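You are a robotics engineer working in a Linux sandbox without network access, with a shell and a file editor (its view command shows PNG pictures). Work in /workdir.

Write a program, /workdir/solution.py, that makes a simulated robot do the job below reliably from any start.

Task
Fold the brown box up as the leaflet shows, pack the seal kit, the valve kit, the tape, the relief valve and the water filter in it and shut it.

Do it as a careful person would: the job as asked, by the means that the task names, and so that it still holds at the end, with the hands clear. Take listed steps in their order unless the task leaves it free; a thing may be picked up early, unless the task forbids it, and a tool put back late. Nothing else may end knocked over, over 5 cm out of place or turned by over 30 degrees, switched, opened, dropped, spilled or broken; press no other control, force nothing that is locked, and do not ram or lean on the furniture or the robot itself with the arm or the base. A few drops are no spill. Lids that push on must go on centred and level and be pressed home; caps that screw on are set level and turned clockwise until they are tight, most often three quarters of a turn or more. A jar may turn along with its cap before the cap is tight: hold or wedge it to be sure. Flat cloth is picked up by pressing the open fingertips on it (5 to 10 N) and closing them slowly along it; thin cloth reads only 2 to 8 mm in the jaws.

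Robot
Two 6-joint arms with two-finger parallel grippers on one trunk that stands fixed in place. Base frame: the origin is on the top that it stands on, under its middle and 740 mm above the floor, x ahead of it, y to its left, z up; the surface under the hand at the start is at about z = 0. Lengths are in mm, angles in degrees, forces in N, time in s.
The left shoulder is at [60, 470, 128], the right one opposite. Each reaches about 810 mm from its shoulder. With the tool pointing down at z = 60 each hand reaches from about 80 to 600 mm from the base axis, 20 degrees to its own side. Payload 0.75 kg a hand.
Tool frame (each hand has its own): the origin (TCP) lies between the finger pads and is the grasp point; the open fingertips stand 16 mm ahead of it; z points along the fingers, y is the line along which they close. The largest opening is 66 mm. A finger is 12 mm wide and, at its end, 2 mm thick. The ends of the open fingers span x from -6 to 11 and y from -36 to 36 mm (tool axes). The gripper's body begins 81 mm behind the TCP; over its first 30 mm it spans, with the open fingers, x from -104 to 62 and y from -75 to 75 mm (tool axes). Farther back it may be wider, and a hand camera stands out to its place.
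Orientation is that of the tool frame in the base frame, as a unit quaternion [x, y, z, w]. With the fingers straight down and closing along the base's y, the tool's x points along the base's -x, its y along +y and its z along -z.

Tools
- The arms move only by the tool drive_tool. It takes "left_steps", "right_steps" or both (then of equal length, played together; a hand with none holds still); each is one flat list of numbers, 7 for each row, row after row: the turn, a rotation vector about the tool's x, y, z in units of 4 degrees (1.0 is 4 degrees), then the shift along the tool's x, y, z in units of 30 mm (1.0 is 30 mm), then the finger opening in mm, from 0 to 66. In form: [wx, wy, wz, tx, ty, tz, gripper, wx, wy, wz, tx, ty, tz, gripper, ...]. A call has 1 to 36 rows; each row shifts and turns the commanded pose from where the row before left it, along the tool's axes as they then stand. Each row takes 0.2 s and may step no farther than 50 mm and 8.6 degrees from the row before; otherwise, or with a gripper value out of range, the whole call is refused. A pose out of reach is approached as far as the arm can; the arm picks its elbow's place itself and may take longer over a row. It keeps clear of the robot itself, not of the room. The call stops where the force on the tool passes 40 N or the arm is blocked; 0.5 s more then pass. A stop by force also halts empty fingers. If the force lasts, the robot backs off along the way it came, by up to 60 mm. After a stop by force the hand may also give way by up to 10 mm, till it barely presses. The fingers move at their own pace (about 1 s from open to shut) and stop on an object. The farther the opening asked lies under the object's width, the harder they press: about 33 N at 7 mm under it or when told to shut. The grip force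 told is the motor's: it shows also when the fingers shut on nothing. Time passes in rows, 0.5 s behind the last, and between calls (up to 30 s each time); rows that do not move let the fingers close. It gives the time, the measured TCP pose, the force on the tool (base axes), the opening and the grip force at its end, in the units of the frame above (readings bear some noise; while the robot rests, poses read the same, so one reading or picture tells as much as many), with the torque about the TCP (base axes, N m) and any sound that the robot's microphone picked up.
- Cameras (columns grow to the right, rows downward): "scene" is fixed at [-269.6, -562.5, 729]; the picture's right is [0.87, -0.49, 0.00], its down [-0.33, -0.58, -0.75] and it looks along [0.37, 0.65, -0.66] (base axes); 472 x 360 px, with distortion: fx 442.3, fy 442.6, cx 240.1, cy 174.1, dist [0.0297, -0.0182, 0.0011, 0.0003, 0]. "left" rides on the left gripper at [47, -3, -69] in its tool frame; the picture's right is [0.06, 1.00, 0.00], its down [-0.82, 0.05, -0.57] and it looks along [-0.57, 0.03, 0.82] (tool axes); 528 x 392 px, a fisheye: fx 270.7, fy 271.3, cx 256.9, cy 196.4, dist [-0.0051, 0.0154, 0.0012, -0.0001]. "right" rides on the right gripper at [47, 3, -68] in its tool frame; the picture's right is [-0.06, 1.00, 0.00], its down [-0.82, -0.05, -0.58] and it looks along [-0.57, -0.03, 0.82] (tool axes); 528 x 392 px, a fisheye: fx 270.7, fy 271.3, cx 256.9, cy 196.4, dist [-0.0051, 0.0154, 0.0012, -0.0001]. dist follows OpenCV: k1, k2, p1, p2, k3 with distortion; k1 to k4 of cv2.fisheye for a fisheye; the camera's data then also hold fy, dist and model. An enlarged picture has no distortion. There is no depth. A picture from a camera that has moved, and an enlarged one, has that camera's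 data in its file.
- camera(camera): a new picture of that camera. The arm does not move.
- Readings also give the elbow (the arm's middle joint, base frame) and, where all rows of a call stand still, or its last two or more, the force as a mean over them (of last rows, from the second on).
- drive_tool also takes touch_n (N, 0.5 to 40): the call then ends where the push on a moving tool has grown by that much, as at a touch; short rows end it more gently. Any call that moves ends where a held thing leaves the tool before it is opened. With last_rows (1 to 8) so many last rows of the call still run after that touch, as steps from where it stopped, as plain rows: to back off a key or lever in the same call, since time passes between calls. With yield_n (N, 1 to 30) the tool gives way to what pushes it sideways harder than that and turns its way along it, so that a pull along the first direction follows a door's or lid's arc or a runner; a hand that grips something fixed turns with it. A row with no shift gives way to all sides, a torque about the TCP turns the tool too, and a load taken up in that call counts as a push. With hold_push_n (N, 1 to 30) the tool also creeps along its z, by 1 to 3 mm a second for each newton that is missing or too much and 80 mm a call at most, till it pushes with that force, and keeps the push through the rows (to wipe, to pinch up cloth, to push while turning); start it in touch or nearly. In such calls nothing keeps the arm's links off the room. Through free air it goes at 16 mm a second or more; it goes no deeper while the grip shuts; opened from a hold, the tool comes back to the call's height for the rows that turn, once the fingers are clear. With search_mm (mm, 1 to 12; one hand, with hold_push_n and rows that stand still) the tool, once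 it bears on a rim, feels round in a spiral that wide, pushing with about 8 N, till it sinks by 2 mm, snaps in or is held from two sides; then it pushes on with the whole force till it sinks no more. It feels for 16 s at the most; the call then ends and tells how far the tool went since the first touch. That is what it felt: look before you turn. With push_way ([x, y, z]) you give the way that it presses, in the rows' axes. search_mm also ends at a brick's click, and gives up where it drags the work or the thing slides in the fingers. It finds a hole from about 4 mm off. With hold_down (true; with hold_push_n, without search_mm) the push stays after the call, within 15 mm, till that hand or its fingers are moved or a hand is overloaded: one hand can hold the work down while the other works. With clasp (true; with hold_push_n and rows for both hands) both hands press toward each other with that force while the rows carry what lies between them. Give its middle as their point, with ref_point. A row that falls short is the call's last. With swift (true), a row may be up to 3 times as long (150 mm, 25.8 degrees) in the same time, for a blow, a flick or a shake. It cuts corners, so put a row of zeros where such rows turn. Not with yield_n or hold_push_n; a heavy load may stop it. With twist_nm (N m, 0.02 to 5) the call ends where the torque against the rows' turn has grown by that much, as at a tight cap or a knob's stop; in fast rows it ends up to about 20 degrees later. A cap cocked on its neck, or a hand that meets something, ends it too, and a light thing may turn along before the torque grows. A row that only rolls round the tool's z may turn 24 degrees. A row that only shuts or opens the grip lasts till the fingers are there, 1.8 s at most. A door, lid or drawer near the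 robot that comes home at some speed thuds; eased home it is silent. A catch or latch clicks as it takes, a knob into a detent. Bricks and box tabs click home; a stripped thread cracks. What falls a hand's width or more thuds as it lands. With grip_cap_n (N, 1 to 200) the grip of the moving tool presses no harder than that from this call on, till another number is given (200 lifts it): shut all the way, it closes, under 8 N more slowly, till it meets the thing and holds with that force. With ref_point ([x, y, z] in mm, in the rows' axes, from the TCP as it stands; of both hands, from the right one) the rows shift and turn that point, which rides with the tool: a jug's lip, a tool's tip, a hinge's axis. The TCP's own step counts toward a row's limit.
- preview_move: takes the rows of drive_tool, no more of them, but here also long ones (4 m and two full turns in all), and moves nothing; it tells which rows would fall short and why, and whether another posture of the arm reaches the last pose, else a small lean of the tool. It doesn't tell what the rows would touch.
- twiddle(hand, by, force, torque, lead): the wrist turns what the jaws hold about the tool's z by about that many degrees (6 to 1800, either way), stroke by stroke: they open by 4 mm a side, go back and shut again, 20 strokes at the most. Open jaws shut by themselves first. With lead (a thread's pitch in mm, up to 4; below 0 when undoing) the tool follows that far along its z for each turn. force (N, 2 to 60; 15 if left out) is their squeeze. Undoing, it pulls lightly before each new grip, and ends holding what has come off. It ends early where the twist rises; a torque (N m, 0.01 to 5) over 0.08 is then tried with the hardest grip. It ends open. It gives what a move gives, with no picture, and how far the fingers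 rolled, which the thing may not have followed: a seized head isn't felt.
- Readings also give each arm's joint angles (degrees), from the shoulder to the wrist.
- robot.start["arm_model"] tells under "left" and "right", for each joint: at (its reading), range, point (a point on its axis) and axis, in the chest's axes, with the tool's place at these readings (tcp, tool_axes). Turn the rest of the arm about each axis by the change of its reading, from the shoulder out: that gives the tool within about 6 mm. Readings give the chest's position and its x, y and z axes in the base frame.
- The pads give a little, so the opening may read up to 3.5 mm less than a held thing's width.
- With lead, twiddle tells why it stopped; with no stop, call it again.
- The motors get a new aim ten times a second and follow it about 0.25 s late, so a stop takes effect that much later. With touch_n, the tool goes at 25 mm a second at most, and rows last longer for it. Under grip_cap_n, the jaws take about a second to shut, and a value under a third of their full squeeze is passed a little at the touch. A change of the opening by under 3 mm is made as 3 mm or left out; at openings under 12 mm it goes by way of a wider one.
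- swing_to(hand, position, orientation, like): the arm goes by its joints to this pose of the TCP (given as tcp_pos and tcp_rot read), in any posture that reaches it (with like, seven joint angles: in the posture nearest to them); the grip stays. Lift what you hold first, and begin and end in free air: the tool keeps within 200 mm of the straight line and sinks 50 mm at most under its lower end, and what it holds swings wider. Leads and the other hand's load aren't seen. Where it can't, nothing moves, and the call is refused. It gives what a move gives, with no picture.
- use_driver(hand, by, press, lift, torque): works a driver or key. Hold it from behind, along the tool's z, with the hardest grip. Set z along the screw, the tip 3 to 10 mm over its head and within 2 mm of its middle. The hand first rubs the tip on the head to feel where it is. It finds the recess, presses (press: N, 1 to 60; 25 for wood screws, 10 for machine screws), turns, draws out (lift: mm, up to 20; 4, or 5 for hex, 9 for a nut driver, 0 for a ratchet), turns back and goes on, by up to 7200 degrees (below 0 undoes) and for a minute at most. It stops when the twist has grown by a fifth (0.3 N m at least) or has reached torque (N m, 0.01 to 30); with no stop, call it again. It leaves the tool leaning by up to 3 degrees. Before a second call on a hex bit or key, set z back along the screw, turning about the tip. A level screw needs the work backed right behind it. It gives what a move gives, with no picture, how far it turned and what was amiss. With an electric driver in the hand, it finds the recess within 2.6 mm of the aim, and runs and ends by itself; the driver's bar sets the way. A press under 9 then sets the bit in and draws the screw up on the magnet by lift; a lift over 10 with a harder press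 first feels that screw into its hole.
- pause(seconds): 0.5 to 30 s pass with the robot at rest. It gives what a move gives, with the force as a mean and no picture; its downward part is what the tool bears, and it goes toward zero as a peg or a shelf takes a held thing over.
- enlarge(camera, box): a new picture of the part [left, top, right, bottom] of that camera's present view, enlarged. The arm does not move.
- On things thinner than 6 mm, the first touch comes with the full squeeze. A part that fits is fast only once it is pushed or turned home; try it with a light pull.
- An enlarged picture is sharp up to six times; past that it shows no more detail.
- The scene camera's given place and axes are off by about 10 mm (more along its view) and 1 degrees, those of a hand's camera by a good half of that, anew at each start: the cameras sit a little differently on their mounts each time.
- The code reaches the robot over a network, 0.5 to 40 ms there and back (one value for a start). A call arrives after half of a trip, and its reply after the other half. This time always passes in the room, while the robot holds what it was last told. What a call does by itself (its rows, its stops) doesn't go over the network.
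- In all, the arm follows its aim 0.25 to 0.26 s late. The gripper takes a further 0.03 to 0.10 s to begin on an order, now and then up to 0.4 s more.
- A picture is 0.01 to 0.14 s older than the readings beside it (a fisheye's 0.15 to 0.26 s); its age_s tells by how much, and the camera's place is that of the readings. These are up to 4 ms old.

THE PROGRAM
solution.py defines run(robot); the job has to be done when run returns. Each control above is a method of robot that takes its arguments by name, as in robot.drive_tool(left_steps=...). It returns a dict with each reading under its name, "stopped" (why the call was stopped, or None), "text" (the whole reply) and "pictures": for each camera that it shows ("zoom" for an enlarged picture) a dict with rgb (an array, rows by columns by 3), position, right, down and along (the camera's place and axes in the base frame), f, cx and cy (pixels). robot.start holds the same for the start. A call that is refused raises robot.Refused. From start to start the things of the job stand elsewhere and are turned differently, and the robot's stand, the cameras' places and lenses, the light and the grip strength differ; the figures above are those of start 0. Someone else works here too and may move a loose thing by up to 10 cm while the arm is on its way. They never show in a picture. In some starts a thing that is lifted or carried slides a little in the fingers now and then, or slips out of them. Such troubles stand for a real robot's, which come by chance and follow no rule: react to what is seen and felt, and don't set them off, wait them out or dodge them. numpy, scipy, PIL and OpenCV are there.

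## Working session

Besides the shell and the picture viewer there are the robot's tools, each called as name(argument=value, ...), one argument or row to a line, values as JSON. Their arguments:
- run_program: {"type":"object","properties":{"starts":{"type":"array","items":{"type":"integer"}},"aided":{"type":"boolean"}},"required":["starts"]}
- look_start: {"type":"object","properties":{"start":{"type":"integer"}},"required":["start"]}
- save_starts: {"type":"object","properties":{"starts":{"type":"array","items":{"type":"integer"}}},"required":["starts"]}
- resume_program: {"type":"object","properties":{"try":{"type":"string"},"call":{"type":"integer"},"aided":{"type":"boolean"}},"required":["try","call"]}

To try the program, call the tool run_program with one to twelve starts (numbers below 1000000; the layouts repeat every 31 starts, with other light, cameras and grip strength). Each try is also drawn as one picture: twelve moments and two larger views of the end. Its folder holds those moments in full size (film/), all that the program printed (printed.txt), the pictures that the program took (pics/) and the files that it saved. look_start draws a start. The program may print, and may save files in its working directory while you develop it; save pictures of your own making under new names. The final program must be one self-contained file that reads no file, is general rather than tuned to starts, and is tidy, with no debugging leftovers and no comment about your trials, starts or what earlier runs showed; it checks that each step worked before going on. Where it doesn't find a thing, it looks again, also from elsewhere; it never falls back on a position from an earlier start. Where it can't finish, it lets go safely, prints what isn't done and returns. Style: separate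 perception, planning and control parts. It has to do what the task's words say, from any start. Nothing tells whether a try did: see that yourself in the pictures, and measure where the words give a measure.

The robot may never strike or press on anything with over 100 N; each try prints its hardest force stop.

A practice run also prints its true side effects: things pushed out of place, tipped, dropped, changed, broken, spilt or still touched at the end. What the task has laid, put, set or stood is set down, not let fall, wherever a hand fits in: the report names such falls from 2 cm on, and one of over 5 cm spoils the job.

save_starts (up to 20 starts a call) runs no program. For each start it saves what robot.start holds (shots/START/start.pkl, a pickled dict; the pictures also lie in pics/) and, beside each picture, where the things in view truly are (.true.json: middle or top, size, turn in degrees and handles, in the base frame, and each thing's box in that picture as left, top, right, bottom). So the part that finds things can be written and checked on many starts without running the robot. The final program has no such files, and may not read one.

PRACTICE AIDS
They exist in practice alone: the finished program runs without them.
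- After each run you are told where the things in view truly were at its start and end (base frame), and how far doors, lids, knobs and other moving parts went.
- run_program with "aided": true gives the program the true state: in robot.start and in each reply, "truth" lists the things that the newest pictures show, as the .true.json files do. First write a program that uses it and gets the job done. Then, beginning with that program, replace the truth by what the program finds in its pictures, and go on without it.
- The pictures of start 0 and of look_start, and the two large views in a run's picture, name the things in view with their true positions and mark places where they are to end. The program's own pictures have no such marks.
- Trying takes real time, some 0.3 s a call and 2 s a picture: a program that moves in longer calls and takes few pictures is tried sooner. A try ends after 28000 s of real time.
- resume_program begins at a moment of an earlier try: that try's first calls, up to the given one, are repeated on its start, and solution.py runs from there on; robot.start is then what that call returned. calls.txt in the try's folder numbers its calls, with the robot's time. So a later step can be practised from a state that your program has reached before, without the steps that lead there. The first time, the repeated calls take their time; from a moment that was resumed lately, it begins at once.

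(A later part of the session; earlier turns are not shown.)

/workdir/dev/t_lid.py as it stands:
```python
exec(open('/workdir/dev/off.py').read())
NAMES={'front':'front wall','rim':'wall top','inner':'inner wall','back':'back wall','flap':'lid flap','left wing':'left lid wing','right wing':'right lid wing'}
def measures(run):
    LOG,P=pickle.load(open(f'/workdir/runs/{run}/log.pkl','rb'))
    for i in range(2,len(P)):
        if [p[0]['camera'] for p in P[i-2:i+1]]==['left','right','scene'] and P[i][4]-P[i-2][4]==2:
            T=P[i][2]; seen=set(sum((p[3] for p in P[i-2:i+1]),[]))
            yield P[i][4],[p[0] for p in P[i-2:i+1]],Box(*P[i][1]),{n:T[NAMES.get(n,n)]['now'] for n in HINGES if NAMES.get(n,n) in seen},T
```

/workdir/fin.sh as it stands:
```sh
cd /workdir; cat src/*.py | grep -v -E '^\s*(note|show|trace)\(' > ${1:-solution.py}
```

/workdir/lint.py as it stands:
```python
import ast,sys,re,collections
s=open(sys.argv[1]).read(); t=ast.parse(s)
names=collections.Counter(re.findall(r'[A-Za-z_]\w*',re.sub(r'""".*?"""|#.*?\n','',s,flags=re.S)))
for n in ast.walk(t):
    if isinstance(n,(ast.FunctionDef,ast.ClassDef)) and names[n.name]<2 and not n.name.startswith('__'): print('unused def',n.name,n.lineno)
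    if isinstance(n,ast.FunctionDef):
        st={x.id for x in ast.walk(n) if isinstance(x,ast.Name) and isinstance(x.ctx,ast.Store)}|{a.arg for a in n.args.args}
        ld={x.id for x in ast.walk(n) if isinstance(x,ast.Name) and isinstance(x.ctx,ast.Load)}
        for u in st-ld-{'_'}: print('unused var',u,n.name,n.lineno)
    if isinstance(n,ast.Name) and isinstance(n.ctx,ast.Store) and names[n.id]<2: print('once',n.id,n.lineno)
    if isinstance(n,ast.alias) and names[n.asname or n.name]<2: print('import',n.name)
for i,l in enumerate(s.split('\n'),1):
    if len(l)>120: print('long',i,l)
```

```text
truly, at the end (base frame, mm): brown box middle [176.0, 25.0, 2.0], turned 5.0 degrees; spares board middle [112.0, -206.0, 6.0], turned -78.0 degrees; brown box back wall middle [169.0, 107.0, 28.0], turned to 87.8 degrees (shut 90.0, open 0.0); brown box wall top middle [183.0, -53.0, 55.0], turned to 81.2 degrees (shut 90.0, open 0.0); brown box left back ear middle [92.0, 96.0, 28.0], turned to 89.5 degrees (shut 90.0, open 0.0); brown box front wall middle [183.0, -56.0, 28.0], turned to 89.5 degrees (shut 90.0, open 0.0); brown box lid middle [175.0, 32.0, 51.0], turned to 94.6 degrees (shut 90.0, open 0.0); brown box inner wall middle [183.0, -49.0, 30.0], turned to 97.9 degrees (shut 90.0, open 0.0); brown box lid flap middle [182.0, -45.0, 26.0], turned to 85.2 degrees (shut 90.0, open 0.0); brown box right lid wing middle [273.0, 38.0, 31.0], turned to 101.5 degrees (shut 90.0, open 0.0); brown box right side middle [281.0, 34.0, 28.0], turned to 91.2 degrees (shut 90.0, open 0.0); brown box left lid wing middle [78.0, 21.0, 31.0], turned to 101.4 degrees (shut 90.0, open 0.0); box leaflet middle [432.0, 68.0, 133.0], turned -94.0 degrees; brown box left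 side middle [70.0, 16.0, 28.0], turned to 89.9 degrees (shut 90.0, open 0.0)
truly, parts that move: brown box right lid wing turns from 90 (shut) to 0 (open) degrees: 0 at the start, 0 to 172 on the way, 101.5 at the end; brown box right back ear turns from 90 (shut) to 0 (open) degrees: 0 at the start, -66.5 to 153.9 on the way, 89.5 at the end; brown box lid turns from 90 (shut) to 0 (open) degrees: 0 at the start, -0.6 to 94.6 on the way, 94.6 at the end; brown box right side turns from 90 (shut) to 0 (open) degrees: 0 at the start, 0 to 157.3 on the way, 91.2 at the end; brown box back wall turns from 90 (shut) to 0 (open) degrees: -0 at the start, -1.2 to 90.5 on the way, 87.8 at the end; brown box right front ear turns from 90 (shut) to 0 (open) degrees: -0 at the start, -66.6 to 152.7 on the way, 89.6 at the end; brown box front wall turns from 90 (shut) to 0 (open) degrees: -0 at the start, -2.4 to 90.5 on the way, 89.5 at the end; brown box left back ear turns from 90 (shut) to 0 (open) degrees: 0 at the start, -66.6 to 152.1 on the way, 89.5 at the end

start 458: the program ran to its end; ended at 977 s after 605 calls; force stops 1, the hardest at 40 N; side effects: none; picture: runs/074_start458/film.png
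truly, at the start (base frame, mm): brown box middle [90.0, 185.0, 2.0], turned 3.0 degrees; seal kit middle [19.0, -168.0, 22.0], turned -9.0 degrees; brown box inside top [90.0, 187.0, 3.0], turned 3.0 degrees; valve kit middle [7.0, -267.0, 22.0], turned -4.0 degrees; tape middle [119.0, -181.0, 21.0], turned -97.0 degrees; relief valve middle [111.0, -281.0, 23.0], turned -97.0 degrees; water filter middle [201.0, -242.0, 23.0], turned -7.0 degrees; box leaflet middle [411.0, 123.0, 133.0], turned -98.0 degrees; brown box right front ear middle [228.0, 84.0, 2.0], turned to -0.0 degrees (shut 90.0, open 0.0); brown box inner wall middle [98.0, 18.0, 2.0], turned to -0.0 degrees (shut 90.0, open 0.0); brown box wall top middle [96.0, 47.0, 2.0], turned to -0.0 degrees (shut 90.0, open 0.0); brown box right side middle [223.0, 191.0, 2.0], turned to 0.0 degrees (shut 90.0, open 0.0); brown box front wall middle [95.0, 77.0, 2.0], turned to -0.0 degrees (shut 90.0, open 0.0); spares board middle [97.0, -229.0, 6.0], turned -97.0 degrees; orange t-shirt middle [616.0, -284.0, 46.0], its own corners (two of the hem, then the upper outer ends) [[518.0, -241.0, 2.0], [550.0, -260.0, 1.0], [520.0, -324.0, 30.0], [520.0, -309.0, 4.0]], the middle of its top edge [675.0, -305.0, 79.0], 12% lying open; brown box right back ear middle [218.0, 299.0, 2.0], turned to 0.0 degrees (shut 90.0, open 0.0)
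truly, at the end (base frame, mm): brown box back wall middle [166.0, 117.0, 28.0], turned to 87.8 degrees (shut 90.0, open 0.0); spares board middle [97.0, -229.0, 6.0], turned -97.0 degrees; brown box wall top middle [176.0, -44.0, 55.0], turned to 79.2 degrees (shut 90.0, open 0.0); brown box left back ear middle [90.0, 108.0, 28.0], turned to 89.5 degrees (shut 90.0, open 0.0); brown box lid middle [171.0, 42.0, 51.0], turned to 94.6 degrees (shut 90.0, open 0.0); box leaflet middle [411.0, 123.0, 133.0], turned -98.0 degrees; brown box front wall middle [176.0, -47.0, 28.0], turned to 89.6 degrees (shut 90.0, open 0.0); brown box inner wall middle [176.0, -40.0, 30.0], turned to 99.9 degrees (shut 90.0, open 0.0); brown box lid flap middle [175.0, -35.0, 26.0], turned to 85.2 degrees (shut 90.0, open 0.0); brown box right lid wing middle [269.0, 45.0, 31.0], turned to 101.3 degrees (shut 90.0, open 0.0); brown box right side middle [277.0, 41.0, 28.0], turned to 91.2 degrees (shut 90.0, open 0.0); brown box left lid wing middle [73.0, 33.0, 31.0], turned to 101.6 degrees (shut 90.0, open 0.0); brown box left side middle [65.0, 28.0, 28.0], turned to 89.8 degrees (shut 90.0, open 0.0)
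truly, parts that move: brown box right front ear turns from 90 (shut) to 0 (open) degrees: -0 at the start, -68.8 to 153.3 on the way, 89.6 at the end; brown box inner wall turns from 90 (shut) to 0 (open) degrees: -0 at the start, -0 to 109.7 on the way, 99.9 at the end; brown box wall top turns from 90 (shut) to 0 (open) degrees: -0 at the start, -0.3 to 97.1 on the way, 79.2 at the end; brown box right side turns from 90 (shut) to 0 (open) degrees: 0 at the start, 0 to 158.1 on the way, 91.2 at the end; brown box front wall turns from 90 (shut) to 0 (open) degrees: -0 at the start, -2.6 to 90.5 on the way, 89.6 at the end; brown box right back ear turns from 90 (shut) to 0 (open) degrees: 0 at the start, -68.8 to 153.5 on the way, 89.5 at the end; brown box back wall turns from 90 (shut) to 0 (open) degrees: -0 at the start, -1 to 90.5 on the way, 87.8 at the end; brown box lid turns from 90 (shut) to 0 (open) degrees: 0 at the start, -0.6 to 94.6 on the way, 94.6 at the end
Trying again: stopped in row 2 (right hand): the force on the tool passed its limit at 40 N (the readings are from after the stop); the commanded pose is now the measured one.

start 463: the program ran to its end; ended at 940 s after 598 calls; force stops 0; side effects: none; picture: runs/074_start463/film.png
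truly, at the start (base frame, mm): brown box middle [83.0, 179.0, 2.0], turned -2.0 degrees; seal kit middle [43.0, -156.0, 22.0], turned -9.0 degrees; brown box inside top [83.0, 181.0, 3.0], turned -2.0 degrees; valve kit middle [31.0, -255.0, 22.0], turned -4.0 degrees; tape middle [142.0, -168.0, 21.0], turned -97.0 degrees; relief valve middle [135.0, -268.0, 23.0], turned -97.0 degrees; water filter middle [225.0, -229.0, 23.0], turned -7.0 degrees; brown box right lid wing middle [213.0, 390.0, 2.0], turned to 0.0 degrees (shut 90.0, open 0.0); orange t-shirt middle [616.0, -284.0, 46.0], its own corners (two of the hem, then the upper outer ends) [[518.0, -241.0, 2.0], [550.0, -260.0, 1.0], [520.0, -324.0, 30.0], [520.0, -309.0, 4.0]], the middle of its top edge [675.0, -305.0, 79.0], 12% lying open; brown box right back ear middle [219.0, 282.0, 2.0], turned to 0.0 degrees (shut 90.0, open 0.0); brown box lid flap middle [94.0, 489.0, 2.0], turned to 0.0 degrees (shut 90.0, open 0.0); box leaflet middle [439.0, 106.0, 133.0], turned -98.0 degrees; brown box lid middle [90.0, 391.0, 2.0], turned to 0.0 degrees (shut 90.0, open 0.0); spares board middle [121.0, -216.0, 6.0], turned -97.0 degrees; brown box right side middle [216.0, 175.0, 2.0], turned to 0.0 degrees (shut 90.0, open 0.0); brown box back wall middle [87.0, 288.0, 2.0], turned to -0.0 degrees (shut 90.0, open 0.0)
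truly, at the end (base frame, mm): brown box middle [180.0, 24.0, 2.0], turned 5.0 degrees; spares board middle [121.0, -216.0, 6.0], turned -97.0 degrees; brown box back wall middle [173.0, 106.0, 28.0], turned to 87.8 degrees (shut 90.0, open 0.0); brown box wall top middle [186.0, -55.0, 55.0], turned to 78.3 degrees (shut 90.0, open 0.0); brown box left back ear middle [97.0, 96.0, 28.0], turned to 89.5 degrees (shut 90.0, open 0.0); brown box front wall middle [186.0, -58.0, 28.0], turned to 89.6 degrees (shut 90.0, open 0.0); brown box inner wall middle [186.0, -51.0, 30.0], turned to 100.8 degrees (shut 90.0, open 0.0); brown box lid middle [179.0, 31.0, 51.0], turned to 94.6 degrees (shut 90.0, open 0.0); brown box lid flap middle [185.0, -46.0, 26.0], turned to 85.2 degrees (shut 90.0, open 0.0); brown box right lid wing middle [277.0, 36.0, 31.0], turned to 101.8 degrees (shut 90.0, open 0.0); box leaflet middle [439.0, 106.0, 133.0], turned -98.0 degrees; brown box right side middle [285.0, 32.0, 28.0], turned to 91.3 degrees (shut 90.0, open 0.0); brown box left lid wing middle [82.0, 20.0, 31.0], turned to 102.0 degrees (shut 90.0, open 0.0); brown box left side middle [74.0, 15.0, 28.0], turned to 90.6 degrees (shut 90.0, open 0.0)
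truly, parts that move: brown box right lid wing turns from 90 (shut) to 0 (open) degrees: 0 at the start, -0.2 to 172 on the way, 101.8 at the end; brown box right back ear turns from 90 (shut) to 0 (open) degrees: 0 at the start, -70.5 to 154.6 on the way, 89.5 at the end; brown box lid flap turns from 90 (shut) to 0 (open) degrees: 0 at the start, -18.9 to 117.5 on the way, 85.2 at the end; brown box lid turns from 90 (shut) to 0 (open) degrees: 0 at the start, -0.7 to 94.6 on the way, 94.6 at the end; brown box right side turns from 90 (shut) to 0 (open) degrees: 0 at the start, 0 to 158.7 on the way, 91.3 at the end; brown box back wall turns from 90 (shut) to 0 (open) degrees: -0 at the start, -1.2 to 90.5 on the way, 87.8 at the end; brown box right front ear turns from 90 (shut) to 0 (open) degrees: -0 at the start, -70.6 to 152.6 on the way, 89.6 at the end; brown box front wall turns from 90 (shut) to 0 (open) degrees: -0 at the start, -2.2 to 90.4 on the way, 89.6 at the end

start 436: the program ran to its end; ended at 993 s after 627 calls; force stops 1, the hardest at 40 N; side effects: none; picture: runs/074_start436/film.png
truly, at the start (base frame, mm): brown box middle [186.0, -96.0, 2.0], turned -165.0 degrees; seal kit middle [210.0, 186.0, 22.0], turned 177.0 degrees; brown box inside top [186.0, -98.0, 3.0], turned -165.0 degrees; valve kit middle [212.0, 286.0, 22.0], turned -178.0 degrees; tape middle [110.0, 189.0, 21.0], turned 89.0 degrees; relief valve middle [107.0, 289.0, 23.0], turned 89.0 degrees; water filter middle [21.0, 241.0, 23.0], turned 179.0 degrees; brown box lid flap middle [265.0, -395.0, 2.0], turned to 0.0 degrees (shut 90.0, open 0.0); brown box left lid wing middle [359.0, -272.0, 2.0], turned to 0.0 degrees (shut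 90.0, open 0.0); brown box lid middle [240.0, -300.0, 2.0], turned to -0.0 degrees (shut 90.0, open 0.0); brown box right lid wing middle [123.0, -335.0, 2.0], turned to 0.0 degrees (shut 90.0, open 0.0); brown box left back ear middle [342.0, -166.0, 2.0], turned to 0.0 degrees (shut 90.0, open 0.0); brown box back wall middle [214.0, -201.0, 2.0], turned to -0.0 degrees (shut 90.0, open 0.0); brown box right back ear middle [85.0, -234.0, 2.0], turned to 0.0 degrees (shut 90.0, open 0.0); spares board middle [126.0, 239.0, 6.0], turned 89.0 degrees
truly, at the end (base frame, mm): brown box middle [181.0, -29.0, 2.0], turned 177.0 degrees; spares board middle [126.0, 239.0, 6.0], turned 89.0 degrees; brown box back wall middle [177.0, -112.0, 28.0], turned to 87.8 degrees (shut 90.0, open 0.0); brown box wall top middle [185.0, 49.0, 55.0], turned to 79.7 degrees (shut 90.0, open 0.0); brown box lid middle [180.0, -36.0, 51.0], turned to 94.6 degrees (shut 90.0, open 0.0); brown box front wall middle [185.0, 53.0, 28.0], turned to 89.6 degrees (shut 90.0, open 0.0); brown box inner wall middle [184.0, 46.0, 30.0], turned to 99.4 degrees (shut 90.0, open 0.0); brown box lid flap middle [184.0, 41.0, 26.0], turned to 85.2 degrees (shut 90.0, open 0.0); brown box left lid wing middle [278.0, -38.0, 31.0], turned to 101.3 degrees (shut 90.0, open 0.0); brown box left side middle [287.0, -34.0, 28.0], turned to 91.2 degrees (shut 90.0, open 0.0); brown box right lid wing middle [83.0, -29.0, 31.0], turned to 101.5 degrees (shut 90.0, open 0.0); brown box right side middle [75.0, -24.0, 28.0], turned to 90.8 degrees (shut 90.0, open 0.0)
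truly, parts that move: brown box lid flap turns from 90 (shut) to 0 (open) degrees: 0 at the start, -23.6 to 122.4 on the way, 85.2 at the end; brown box left lid wing turns from 90 (shut) to 0 (open) degrees: 0 at the start, 0 to 172 on the way, 101.3 at the end; brown box lid turns from 90 (shut) to 0 (open) degrees: -0 at the start, -0.6 to 94.6 on the way, 94.6 at the end; brown box right lid wing turns from 90 (shut) to 0 (open) degrees: 0 at the start, 0 to 172 on the way, 101.5 at the end; brown box left back ear turns from 90 (shut) to 0 (open) degrees: 0 at the start, -72.3 to 155.2 on the way, 89.5 at the end; brown box back wall turns from 90 (shut) to 0 (open) degrees: -0 at the start, -1.3 to 90.5 on the way, 87.8 at the end; brown box right back ear turns from 90 (shut) to 0 (open) degrees: 0 at the start, -70.6 to 151.4 on the way, 89.5 at the end; brown box inner wall turns from 90 (shut) to 0 (open) degrees: -0 at the start, -0.1 to 109.5 on the way, 99.4 at the end
Trying again: stopped in row 19 (right hand): the force on the tool passed its limit at 40 N (the readings are from after the stop); the commanded pose is now the measured one.

start 456: the program ran to its end; ended at 1272 s after 830 calls; force stops 4, the hardest at 52 N; side effects: kit box roll is still touched; kit box lid is still touched; picture: runs/074_start456/film.png
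truly, at the start (base frame, mm): brown box middle [88.0, 164.0, 2.0], turned -9.0 degrees; seal kit middle [9.0, -190.0, 22.0], turned 9.0 degrees; brown box inside top [88.0, 166.0, 3.0], turned -9.0 degrees; valve kit middle [27.0, -288.0, 22.0], turned 14.0 degrees; tape middle [107.0, -172.0, 21.0], turned -79.0 degrees; relief valve middle [130.0, -269.0, 23.0], turned -79.0 degrees; water filter middle [205.0, -204.0, 23.0], turned 11.0 degrees; brown box right lid wing middle [243.0, 356.0, 2.0], turned to 0.0 degrees (shut 90.0, open 0.0); orange t-shirt middle [616.0, -284.0, 46.0], its own corners (two of the hem, then the upper outer ends) [[518.0, -241.0, 2.0], [550.0, -260.0, 1.0], [520.0, -324.0, 30.0], [520.0, -309.0, 4.0]], the middle of its top edge [675.0, -305.0, 79.0], 12% lying open; brown box lid flap middle [137.0, 470.0, 2.0], turned to 0.0 degrees (shut 90.0, open 0.0); brown box right back ear middle [236.0, 249.0, 2.0], turned to 0.0 degrees (shut 90.0, open 0.0); brown box lid middle [122.0, 373.0, 2.0], turned to 0.0 degrees (shut 90.0, open 0.0); spares board middle [101.0, -224.0, 6.0], turned -79.0 degrees; box leaflet middle [391.0, 100.0, 133.0], turned -89.0 degrees; brown box back wall middle [105.0, 271.0, 2.0], turned to -0.0 degrees (shut 90.0, open 0.0); brown box right side middle [219.0, 143.0, 2.0], turned to 0.0 degrees (shut 90.0, open 0.0)
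truly, at the end (base frame, mm): brown box middle [172.0, 67.0, 2.0], turned 1.0 degrees; seal kit middle [136.0, 74.0, 13.0], turned -61.0 degrees; brown box inside top [172.0, 68.0, 3.0], turned 1.0 degrees; valve kit middle [244.0, 57.0, 13.0], turned 73.0 degrees; tape middle [163.0, 20.0, 12.0], turned -90.0 degrees; water filter middle [172.0, 106.0, 13.0], turned 6.0 degrees; brown box wall top middle [173.0, -11.0, 55.0], turned to 79.9 degrees (shut 90.0, open 0.0); brown box lid middle [171.0, 115.0, 58.0], turned to 123.3 degrees (shut 90.0, open 0.0); brown box front wall middle [173.0, -15.0, 28.0], turned to 90.5 degrees (shut 90.0, open 0.0); brown box inner wall middle [173.0, -8.0, 30.0], turned to 99.2 degrees (shut 90.0, open 0.0); brown box lid flap middle [172.0, 27.0, 64.0], turned to 63.2 degrees (shut 90.0, open 0.0); brown box back wall middle [170.0, 169.0, 19.0], turned to 39.9 degrees (shut 90.0, open 0.0); brown box right lid wing middle [264.0, 109.0, 41.0], turned to 116.1 degrees (shut 90.0, open 0.0); brown box right back ear middle [273.0, 118.0, 28.0], turned to 171.0 degrees (shut 90.0, open 0.0); brown box left lid wing middle [78.0, 105.0, 41.0], turned to 115.2 degrees (shut 90.0, open 0.0); brown box left back ear middle [68.0, 114.0, 28.0], turned to 172.0 degrees (shut 90.0, open 0.0)
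truly, parts that move: brown box right lid wing turns from 90 (shut) to 0 (open) degrees: 0 at the start, 0 to 172 on the way, 116.1 at the end; brown box lid flap turns from 90 (shut) to 0 (open) degrees: 0 at the start, -19.5 to 109.9 on the way, 63.2 at the end; brown box right back ear turns from 90 (shut) to 0 (open) degrees: 0 at the start, -66.7 to 171 on the way, 171 at the end; brown box lid turns from 90 (shut) to 0 (open) degrees: 0 at the start, -0.6 to 128.6 on the way, 123.3 at the end; brown box back wall turns from 90 (shut) to 0 (open) degrees: -0 at the start, -1.4 to 39.9 on the way, 39.9 at the end; brown box right side turns from 90 (shut) to 0 (open) degrees: 0 at the start, 0 to 157.3 on the way, 88.8 at the end; brown box left back ear turns from 90 (shut) to 0 (open) degrees: 0 at the start, -65.8 to 172 on the way, 172 at the end; brown box front wall turns from 90 (shut) to 0 (open) degrees: -0 at the start, -0.3 to 90.5 on the way, 90.5 at the end
Trying again: stopped in row 4 (right hand): the force on the tool passed its limit at 40 N (the readings are from after the stop); the commanded pose is now the measured one.
Trying again: stopped in row 4 (right hand): the force on the tool passed its limit at 40 N (the readings are from after the stop); the commanded pose is now the measured one.
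Trying again: the front wall is not between the fingers.
Trying again: the front wall is not between the fingers.
Trying again: the front wall is not between the fingers.
Trying again: the front wall is not between the fingers.
Trying again: the right hand has no room to work.
Trying again: the box is not where it was.
Trying again: the front wall is not between the fingers.
Trying again: the box is not where it was.
Trying again: stopped in row 3 (left hand): the force on the tool passed its limit at 47 N (the readings are from after the stop); the commanded pose is now the measured one.

start 453: the program ran to its end; ended at 969 s after 605 calls; force stops 0; side effects: none; picture: runs/074_start453/film.png
truly, at the start (base frame, mm): brown box middle [91.0, 187.0, 2.0], turned 1.0 degrees; seal kit middle [28.0, -139.0, 22.0], turned -4.0 degrees; brown box inside top [91.0, 189.0, 3.0], turned 1.0 degrees; valve kit middle [24.0, -239.0, 22.0], turned 1.0 degrees; tape middle [128.0, -142.0, 21.0], turned -92.0 degrees; relief valve middle [129.0, -242.0, 23.0], turned -92.0 degrees; water filter middle [216.0, -195.0, 23.0], turned -2.0 degrees; box leaflet middle [399.0, 113.0, 133.0], turned -86.0 degrees; brown box right front ear middle [225.0, 81.0, 2.0], turned to -0.0 degrees (shut 90.0, open 0.0); brown box right side middle [224.0, 189.0, 2.0], turned to 0.0 degrees (shut 90.0, open 0.0); brown box inner wall middle [92.0, 20.0, 2.0], turned to -0.0 degrees (shut 90.0, open 0.0); brown box wall top middle [92.0, 49.0, 2.0], turned to -0.0 degrees (shut 90.0, open 0.0); brown box front wall middle [92.0, 79.0, 2.0], turned to -0.0 degrees (shut 90.0, open 0.0); spares board middle [111.0, -192.0, 6.0], turned -92.0 degrees; brown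 box right back ear middle [223.0, 296.0, 2.0], turned to 0.0 degrees (shut 90.0, open 0.0); orange t-shirt middle [616.0, -284.0, 46.0], its own corners (two of the hem, then the upper outer ends) [[518.0, -241.0, 2.0], [550.0, -260.0, 1.0], [520.0, -324.0, 30.0], [520.0, -309.0, 4.0]], the middle of its top edge [675.0, -305.0, 79.0], 12% lying open
truly, at the end (base frame, mm): brown box middle [182.0, 23.0, 2.0], turned 4.0 degrees; brown box back wall middle [177.0, 105.0, 28.0], turned to 87.8 degrees (shut 90.0, open 0.0); spares board middle [111.0, -192.0, 6.0], turned -92.0 degrees; brown box wall top middle [187.0, -55.0, 55.0], turned to 79.4 degrees (shut 90.0, open 0.0); box leaflet middle [399.0, 112.0, 133.0], turned -86.0 degrees; brown box front wall middle [187.0, -59.0, 28.0], turned to 89.6 degrees (shut 90.0, open 0.0); brown box inner wall middle [187.0, -52.0, 30.0], turned to 99.7 degrees (shut 90.0, open 0.0); brown box lid middle [182.0, 30.0, 51.0], turned to 94.6 degrees (shut 90.0, open 0.0); brown box right lid wing middle [279.0, 34.0, 31.0], turned to 101.6 degrees (shut 90.0, open 0.0); brown box right side middle [288.0, 30.0, 28.0], turned to 91.2 degrees (shut 90.0, open 0.0); brown box left lid wing middle [84.0, 22.0, 31.0], turned to 101.4 degrees (shut 90.0, open 0.0); brown box left side middle [76.0, 17.0, 28.0], turned to 91.3 degrees (shut 90.0, open 0.0)
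truly, parts that move: brown box right front ear turns from 90 (shut) to 0 (open) degrees: -0 at the start, -69 to 153.4 on the way, 89.6 at the end; brown box right side turns from 90 (shut) to 0 (open) degrees: 0 at the start, 0 to 158.1 on the way, 91.2 at the end; brown box inner wall turns from 90 (shut) to 0 (open) degrees: -0 at the start, -0.1 to 107.3 on the way, 99.7 at the end; brown box wall top turns from 90 (shut) to 0 (open) degrees: -0 at the start, -0.3 to 97.5 on the way, 79.4 at the end; brown box front wall turns from 90 (shut) to 0 (open) degrees: -0 at the start, -0 to 90.4 on the way, 89.6 at the end; brown box right back ear turns from 90 (shut) to 0 (open) degrees: 0 at the start, -69 to 154.3 on the way, 89.5 at the end; brown box back wall turns from 90 (shut) to 0 (open) degrees: -0 at the start, -1.3 to 90.5 on the way, 87.8 at the end; brown box lid turns from 90 (shut) to 0 (open) degrees: 0 at the start, -0.6 to 94.6 on the way, 94.6 at the end
```

```bash
cd /workdir; cp -r src src_v10; grep -n "TROUBLE\|CHECKPOINT\|EXC" runs/074_start456/out.txt | cut -c1-260 | head -40; for s in 458 436; do grep -B4 -A1 TROUBLE runs/074_start$s/out.txt | grep -v "^  !" | cut -c1-250; done
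```

```text
3:CHECKPOINT cal call 34 t 87.0 [88 164 -9] 
16:TROUBLE #61 stopped in row 4 (right hand): the force on the tool passed its limit at 40 N (the reading | play < work < lift_edge < lift_side < fold_side [64 164 -10] rbe=1
26:TROUBLE #87 stopped in row 4 (right hand): the force on the tool passed its limit at 40 N (the reading | play < work < lift_edge < lift_side < fold_side [57 168 -9] rbe=1
54:CHECKPOINT s0 call 163 t 247.1 [69 168 -9] rs=92 rbe=-36 rfe=-36 ls=1
79:CHECKPOINT s1 call 229 t 332.4 [143 213 -2] rs=92 rbe=-36 rfe=-36 ls=93 lbe=-36 lfe=-36
86:CHECKPOINT s2 call 249 t 373.6 [140 212 -1] rs=92 rbe~-36 rfe=-36 ls=88 lbe=-36 lfe=89
93:CHECKPOINT s3 call 268 t 415.1 [141 212 -2] rs=92 rbe~-36 rfe=-36 ls=88 lbe=89 lfe=89
100:CHECKPOINT s4 call 287 t 456.1 [141 213 -2] rs=92 rbe=90 rfe=-36 ls~88 lbe=89 lfe=89
107:CHECKPOINT s5 call 306 t 496.6 [142 212 -2] back~-1 rs=90 rbe=90 rfe=90 ls=88 lbe~89 lfe=89
132:CHECKPOINT s6 call 362 t 587.8 [168 202 -1] front=38 rim=9 inner=1 rs~92 rbe=90 rfe=90 ls=88 lbe=89 lfe=89
149:CHECKPOINT s7 call 403 t 647.3 [168 32 8] rim=80 inner=99
160:CHECKPOINT s8 call 432 t 700.8 [169 34 7] rim=80 inner=100 lid=12 flap=-4
173:CHECKPOINT s9 call 462 t 762.2 [169 32 8] rim=80 inner=100 back=31 lid~10 flap~-4 lw=102
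184:CHECKPOINT s10 call 482 t 815.9 [168 32 8] rim=80 inner=99 back=31 lid~10 flap~-4 rw=102 lw~102
191:CHECKPOINT s11 call 497 t 853.0 [169 32 7] rim=80 inner=99 back=24 lid~13 flap~60 rw~102 lw~102
195:TROUBLE #509 the front wall is not between the fingers | check_grip < take_front < carry_to [169 30 7] rim=80 inner=99 back=22 lid~13 flap~60 rw~102 lw~102
200:TROUBLE #528 the front wall is not between the fingers | check_grip < take_front < carry_to [170 26 7] rim=80 inner=99 back~22 lid~13 flap~60 rw~102 lw~102
205:TROUBLE #548 the front wall is not between the fingers | check_grip < take_front < carry_to [170 21 6] rim=80 inner=99 back=21 lid~11 flap~60 rw~102 lw~102
210:TROUBLE #568 the front wall is not between the fingers | check_grip < take_front < carry_to [171 13 6] rim=80 inner=99 back=20 lid~11 flap~60 rw~102 lw~102
221:CHECKPOINT s12 call 595 t 970.9 [168 16 6] rim=80 inner=99 back=12 lid~10 flap~60 rw~102 lw=102 lbe=85
231:CHECKPOINT s13 call 614 t 1003.6 [181 24 6] rim=80 inner=99 back=10 lid~10 flap~60 rw~102 rbe=69 lw~102 lbe=85
241:CHECKPOINT s14 call 632 t 1025.9 [181 24 6] rim=80 inner=99 back=10 lid~10 flap~60 rw~102 rbe~69 lw~102 lbe=85
251:CHECKPOINT s15 call 650 t 1050.6 [181 24 6] rim=80 inner=99 back=10 lid~10 flap~60 rw~102 rbe=69 lw~102 lbe~85
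257:TROUBLE #657 the right hand has no room to work | choose < _dch < reach_for < pack [181 24 6] rim=80 inner=99 back~10 lid~10 flap=60 rw~102 rbe~69 lw~102 lbe=85
275:CHECKPOINT s16 call 710 t 1113.5 [169 47 4] rim=80 inner=99 back=10 lid~10 flap~60 rw~102 rbe=71 lw~102 lbe=85
281:TROUBLE #722 the box is not where it was | approach < tuck_lid < shut [169 47 4] rim=80 inner=99 back~10 lid=9 flap=59 rw=102 rbe~71 lw=102 lbe~85
286:TROUBLE #743 the front wall is not between the fingers | check_grip < take_front < carry_to [169 49 5] rim=80 inner=99 back~10 lid~8 flap~50 rw~102 rbe=72 lw~102 lbe=85
291:TROUBLE #761 the box is not where it was | approach < take_front < carry_to [169 49 5] rim=80 inner=99 back=9 lid~8 flap~50 rw~102 rbe=72 lw~102 lbe~85
307:TROUBLE #804 stopped in row 3 (left hand): the force on the tool passed its limit at 47 N (the readings | play < follow < tuck_lid < shut [171 51 3] rim=80 inner=99 back~10 lid=129 flap=105 rw=129 rbe=134 lw~121 lbe~86
315:TROUBLE #830 stopped in row 18 (left hand): the force on the tool passed its limit at 52 N (the reading | play < follow < tuck_lid < shut [172 67 1] rim=80 inner=99 back=40 lid=123 flap=63 rw=116 lw~102
316:EXC play:1555 < follow:1491 < tuck_lid:2435 < shut:2465 < attempt:2559 < go:2692 < exp:2719 < run:2661 <run_path>.Trouble: stopped in row 18 (left hand): the force on the tool passed its limit at 52 N (the readings are from after the stop); the commanded p
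meas #113 t176 [-1.  -0.5  0.2]
down   #114 l (-166.8 -0.3 1.2) e(-0.1 -0.3 1.2) F(1 2 20) g0 [158 210 1] rs=92 rbe~-36 rfe=-36
brace 0.92
TROUBLE #115 stopped in row 2 (right hand): the force on the tool passed its limit at 40 N (the reading | play < work < lift_edge < lift_side < fold_side [157 209 1] rs=92 rbe~-36 rfe=-36
meas #124 t187 [ 0.1 -0.5  0.4] ls -1/0
meas #143 t212 [ 0.3  0.9 -0.1] rs 20/20
pair 16.5 17.3 16.2
meas #149 t219 [-0.1  1.1  0.1]
TROUBLE #152 stopped in row 19 (right hand): the force on the tool passed its limit at 40 N (the readin | play < work < overfold < fold_side [172 -216 178] rs=146 rbe=-27 rfe=-27 ls=92 lbe~-37 lfe=-37
meas #161 t236 [ 0.4 -0.  -0.1] rs 81/81
```

View /workdir/runs/074_start456/film.png

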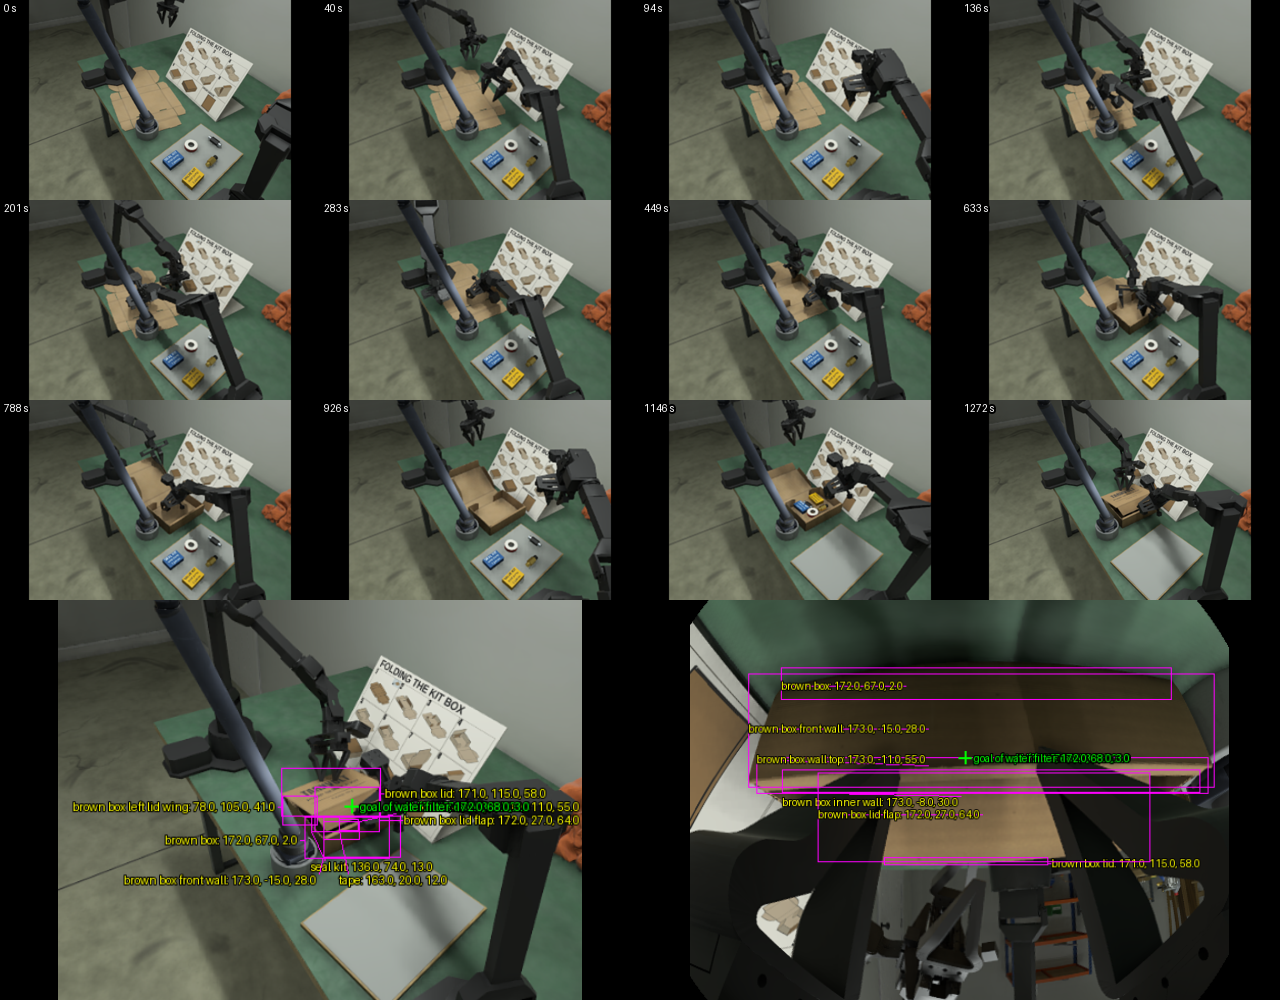

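```bash
cd /workdir && sed -n '184,222p' runs/074_start456/out.txt | grep -v "^  !" | cut -c1-130; echo ...; sed -n '276,314p' runs/074_start456/out.txt | grep -v "^  !" | cut -c1-150; cat dev/t_view.py
```

```text
CHECKPOINT s10 call 482 t 815.9 [168 32 8] rim=80 inner=99 back=31 lid~10 flap~-4 rw=102 lw~102
berth [166.5  33.5   3. ] 14
merit 13.5 (45, 3, 1)
grip   #485 l (45.3 263.2 145.0) e(0.3 -0.9 -1.6) F(1 1 2) g2 [168 32 8] rim~80 inner=99 back=31 lid=10 flap=-3 rw=102 lw~102
held   #487 l (49.8 225.3 126.7) e(4.8 -4.4 -0.4) F(-4 12 5) g2 [169 31 7] rim~80 inner=99 back=12 lid=29 flap=108 rw=102 lw~102
off    #490 l (60.7 223.1 185.6) e(5.8 -4.1 -0.6) F(-3 5 -2) g30 [169 31 7] rim~80 inner=99 back=25 lid~13 flap=60 rw=102 lw~102
meas #494 t846 [21.9 34.6  1.9] lid 42/13
CHECKPOINT s11 call 497 t 853.0 [169 32 7] rim=80 inner=99 back=24 lid~13 flap~60 rw~102 lw~102
berth [166.5  33.5   3. ] 14
merit 16.7 1
meas #507 t865 [16.  31.   0.7]
TROUBLE #509 the front wall is not between the fingers | check_grip < take_front < carry_to [169 30 7] rim=80 inner=99 back=22 lid
meas #517 t874 [16.5 26.4 -1.7]
berth [166.5  33.5   3. ] 14
merit 17.7 1
meas #526 t883 [15.9 27.  -0.8]
TROUBLE #528 the front wall is not between the fingers | check_grip < take_front < carry_to [170 26 7] rim=80 inner=99 back~22 lid
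meas #536 t892 [15.6 27.1 -2.2]
berth [166.5  33.5   3. ] 14
merit 16.3 -1
meas #546 t907 [15.  27.  -1.1]
TROUBLE #548 the front wall is not between the fingers | check_grip < take_front < carry_to [170 21 6] rim=80 inner=99 back=21 lid
meas #556 t916 [15.1 29.5 -0.1]
berth [166.5  33.5   3. ] 14
merit 16.3 -1
meas #566 t930 [15.5 27.1  1. ]
TROUBLE #568 the front wall is not between the fingers | check_grip < take_front < carry_to [171 13 6] rim=80 inner=99 back=20 lid
meas #576 t939 [15.5 25.5  1.4]
berth [166.5  33.5   3. ] 14
spot seal kit scene 4 -190 188 0.83
merit 16.2 1
spot seal kit right 4 -190 189 0.85
took   #583 r (-206.6 -203.5 16.2) e(-1.4 2.4 0.2) F(0 1 6) g44 [171 13 6]
merit 7.0 1
meas #589 t964 [15.4 25.4  1.3]
put    #591 r (-45.0 34.2 25.4) e(8.0 5.2 18.4) F(3 -3 25) g44 [169 16 6]
spot seal kit right 123 59 101 0.88
CHECKPOINT s12 call 595 t 970.9 [168 16 6] rim=80 inner=99 back=12 lid~10 flap~60 rw~102 lw=102 lbe=85
berth [166.5  33.5   3. ] 14
...
berth [166.5  33.5   3. ] 14
meas #715 t1122 [-2.8  1.4  0.3] back -1/10 lid 43/10
merit 14.7 (31, -1)
merit 16.3 (1, 0, 10)
meas #722 t1130 [20.6 43.7 -1.6]
TROUBLE #722 the box is not where it was | approach < tuck_lid < shut [169 47 4] rim=80 inner=99 back~10 lid=9 flap=59 rw=102 rbe~71 lw=102 lbe~85
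meas #731 t1138 [18.3 43.4 -3.5] lid 25/8
berth [166.5  33.5   3. ] 14
merit 16.1 1
meas #741 t1152 [15.7 42.8 -4.3]
TROUBLE #743 the front wall is not between the fingers | check_grip < take_front < carry_to [169 49 5] rim=80 inner=99 back~10 lid~8 flap~50 rw~102 rb
meas #751 t1161 [14.  48.6 -0.8] lid 15/8
berth [166.5  33.5   3. ] 14
merit 16.1 -1
meas #761 t1177 [ 3.9  2.1 -0.8]
TROUBLE #761 the box is not where it was | approach < take_front < carry_to [169 49 5] rim=80 inner=99 back=9 lid~8 flap~50 rw~102 rbe=72 lw~102 lbe~8
meas #769 t1183 [ 0.7  0.8 -0. ] lid 8/8
berth [166.5  33.5   3. ] 14
meas #775 t1192 [-2.7  1.7 -0.9] back 10/9 lid 7/8
merit 15.4 (45, 1, 1)
grip   #779 l (44.0 290.2 78.4) e(-1.0 0.5 -1.9) F(1 -0 2) g2 [169 53 5] rim~80 inner~99 back=8 lid=8 flap=55 rw=102 rbe=71 lw=102 lbe=85
held   #781 l (51.7 143.6 212.6) e(6.7 -7.7 -1.3) F(-1 8 -4) g2 [173 -4 3 t13] rim=80 inner~99 back=15 lid=28 flap=62 rw=102 rbe=74 lw=102 lbe=86
off    #784 l (50.0 222.0 192.2) e(5.0 -3.0 -0.6) F(-1 5 -4) g30 [168 39 3] rim~80 inner~99 back=10 lid=10 flap=62 rw=102 rbe=76 lw=102 lbe=86
meas #788 t1217 [4.  6.6 1.1] lid 15/10
merit 14.8 (31, -1)
merit 10.7 (1, 10, 10)
meas #795 t1225 [4.8 5.9 0.9]
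part   #798 l (5.3 48.7 167.0) e(5.3 -6.9 10.4) F(-1 4 10) g29 [171 51 3] rim=80 inner=99 back~10 lid=85 flap=74 rw=102 rbe~76 lw=103 lbe~86
shows 0.16 -0.24
part   #803 l (1.7 37.9 113.3) e(1.7 -4.6 9.1) F(0 -3 15) g64 [171 51 3] rim=80 inner=99 back~10 lid=124 flap=110 rw=128 rbe~76 lw=121 lbe~86
TROUBLE #804 stopped in row 3 (left hand): the force on the tool passed its limit at 47 N (the readings | play < follow < tuck_lid < shut [171 51 3] r
meas #813 t1249 [ 7.2 -6.9  0.3] lid 80/85
berth [166.5  33.5   3. ] 14
meas #821 t1258 [ 8.9 12.2  0.1] back 28/22 lid 76/74
merit 14.9 (31, -1)
merit 16.1 (1, 10, 20)
meas #828 t1266 [ 5.5 10.7  1. ]
exec(open('/workdir/dev/t_lid.py').read())
def draw(v,box,c,names=None):
    im=v if isinstance(v,np.ndarray) else None
def sheet(items,out='view/a.png',scale=1.0,names=None):
    rows=[]
    for run,call in items:
        for cl,vs,b,ta,T in measures(run):
            if cl==call:
                row=[]
                for d in vs:
                    v=mkview(d); im=bgr(v); tb=b.folded(ta)
                    for n,p in PANELS.items():
                        if names and n not in names: continue
                        cv2.polylines(im,[np.clip(v.project(tb.point(n,p.ring)),-3000,3000).astype(np.int32)],True,(255,255,0),1)
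                    row.append(cv2.resize(im,(528,392)))
                rows.append(np.hstack(row))
    im=np.vstack(rows); cv2.imwrite(out,cv2.resize(im,None,fx=scale,fy=scale,interpolation=cv2.INTER_AREA))
```

```bash
cd /workdir && grep -n "^def \|^class " src/c_perception.py | tr '\n' ' '; sed -n '/^def fit_box/,/^def search_spare/p' src/c_perception.py | head -150
```

```text
7:class View: 72:def chroma(rgb): 79:class Colour: 101:def colour_gains(views): 109:def card_gains(view, edges): 116:class Border: 139:def rectangle(length, width, z, middle=0.0): 143:def circle(radius, z): 147:def box_border(box, view): 156:def prism(start, end, radius): 173:def spare_borders(name, level, place=None, view=None): 187:def search(sights, near, reach, swing, step): 215:def search_box(views, near, reach, swing, step=16): 219:def search_spare(views, name, near, reach, level): 228:class Edges: 295:def behind_card(view, box, points, own_panel): 311:def robust_fit(misses, guess, mean, spread, scale): 326:def edge_misses(view, box, found, place=None): 331:def align_view(view, box): 351:class Silhouettes: 392:def fit_box(views, box, spreads, reaches=(14, 7, 3)): 415:def camera_shift(views, mount): 438:class ArmErrors: 459:def fit_arm_errors(kinematics, sightings, errors, box): def fit_box(views, box, spreads, reaches=(14, 7, 3)):
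    """Fits the box's place and creases to the edges in the views.

    `spreads` says how far "x", "y", "yaw" and any crease may be off.
    """
    names = list(spreads)
    mean = np.array([box.angles[name] if name in HINGES else getattr(box, name) for name in names])

    def shaped(values):
        given = dict(zip(names, values))
        place = {name: given.pop(name) for name in names if name not in HINGES}
        return replace(box, **place).folded(given)

    def misses(values):
        return np.concatenate([edge_misses(view, shaped(values), f) for view, f in zip(views, found)])

    values = mean
    for reach in reaches:
        found = [EDGES.find(view, shaped(values), reach) for view in views]
        values = robust_fit(misses, values, mean, np.array(list(spreads.values())), reach / 5)
    return shaped(values)


def camera_shift(views, mount):
    """How far a hand's camera sits off its told place (tool axes), from where the open fingers show."""
    def border(grown):
        backs = np.linspace(1.5, 16, 6)
        one = np.array([(7.75 + 0.25 * d + grown, 1.5 + 0.41 * d, 16 - d + grown) for d in backs]
                       + [(x, -1.4 * grown, 16) for x in np.linspace(-1, 7, 6)]
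                       + [(-1.75 - 0.35 * d, 0.1 * d - 1.5 * grown, 16 - d) for d in backs]) + OPEN / 2 * Y
        return np.vstack([one, one * vec(1, -1, 1)])

    lights = [np.log(view.rgb.max(-1) + 15).astype(np.float32) for view in views]
    best = ZERO
    for step, reach, grown, most in ((1.5, 27, 1.0, 0.5), (0.4, 2.4, 0.5, 1), (0.1, 0.6, 0.3, 1)):
        steps = np.arange(-reach, reach + 0.01, step)
        shifts = best + np.stack(np.meshgrid(steps, steps, steps), -1).reshape(-1, 1, 3)
        outside, inside = (views[0].project(border(side * grown) - shifts, mount).astype(np.float32)
                           .reshape(len(steps) ** 2, -1, 2) for side in (1, -1))
        contrast = sum(np.clip(cv2.remap(light, outside, None, cv2.INTER_LINEAR)
                               - cv2.remap(light, inside, None, cv2.INTER_LINEAR), 0, most) for light in lights)
        best = shifts[contrast.reshape(len(shifts), 2, -1).mean(2).prod(1).argmax(), 0]
    return best


@dataclass(frozen=True)
class ArmErrors:
    """How an arm truly differs from its readings: joints, base, camera place and camera turn."""
    values: np.ndarray = field(default_factory=lambda: np.zeros(15))
    SPREAD = vec(1, 1, 1, 3, 3, 3, 1.5, 1.5, 1.5, 0.4, 0.4, 0.4, 0.4, 0.4, 0.4)

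    @property
    def joints(self):
        return self.values[:6]

    @property
    def base(self):
        return self.values[6:9]

    def camera_place(self, kinematics, view):
        (told_tcp, tcp), (told_tool, tool) = kinematics.forward([view.joints, view.joints + self.joints])
        position, axes = view.told
        askew = tool @ from_rotvec(self.values[12:])
        from_tip = (position - told_tcp) @ told_tool + self.values[9:12] - TIP
        return tcp + self.base + tool @ TIP + askew @ from_tip, askew @ told_tool.T @ axes


def fit_arm_errors(kinematics, sightings, errors, box):
    """Refines both arms' errors and the flat blank's place from (view, edges) pairs of the hands."""
    hands = list(errors)

    def unpack(values):
        fitted = {hand: ArmErrors(values[3 + 15 * k:18 + 15 * k]) for k, hand in enumerate(hands)}
        return fitted, Box(*values[:3])

    def misses(values):
        fitted, placed = unpack(values)
        points = EDGES.place(placed)[0]
        places = [fitted[view.camera].camera_place(kinematics[view.camera], view) for view, _ in sightings]
        return np.concatenate([((view.project(points[which], place) - pixels) * normal).sum(1)
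                               for (view, (which, pixels, normal)), place in zip(sightings, places)])

    values = mean = np.r_[box.x, box.y, box.yaw, np.concatenate([errors[hand].values for hand in hands])]
    spread = np.r_[30, 30, 5, np.tile(ArmErrors.SPREAD, len(hands))]
    for scale in (10.0, 2.5, 0.7):
        values = robust_fit(misses, values, mean, spread, scale)
    return (*unpack(values), np.median(np.abs(misses(values))))
```

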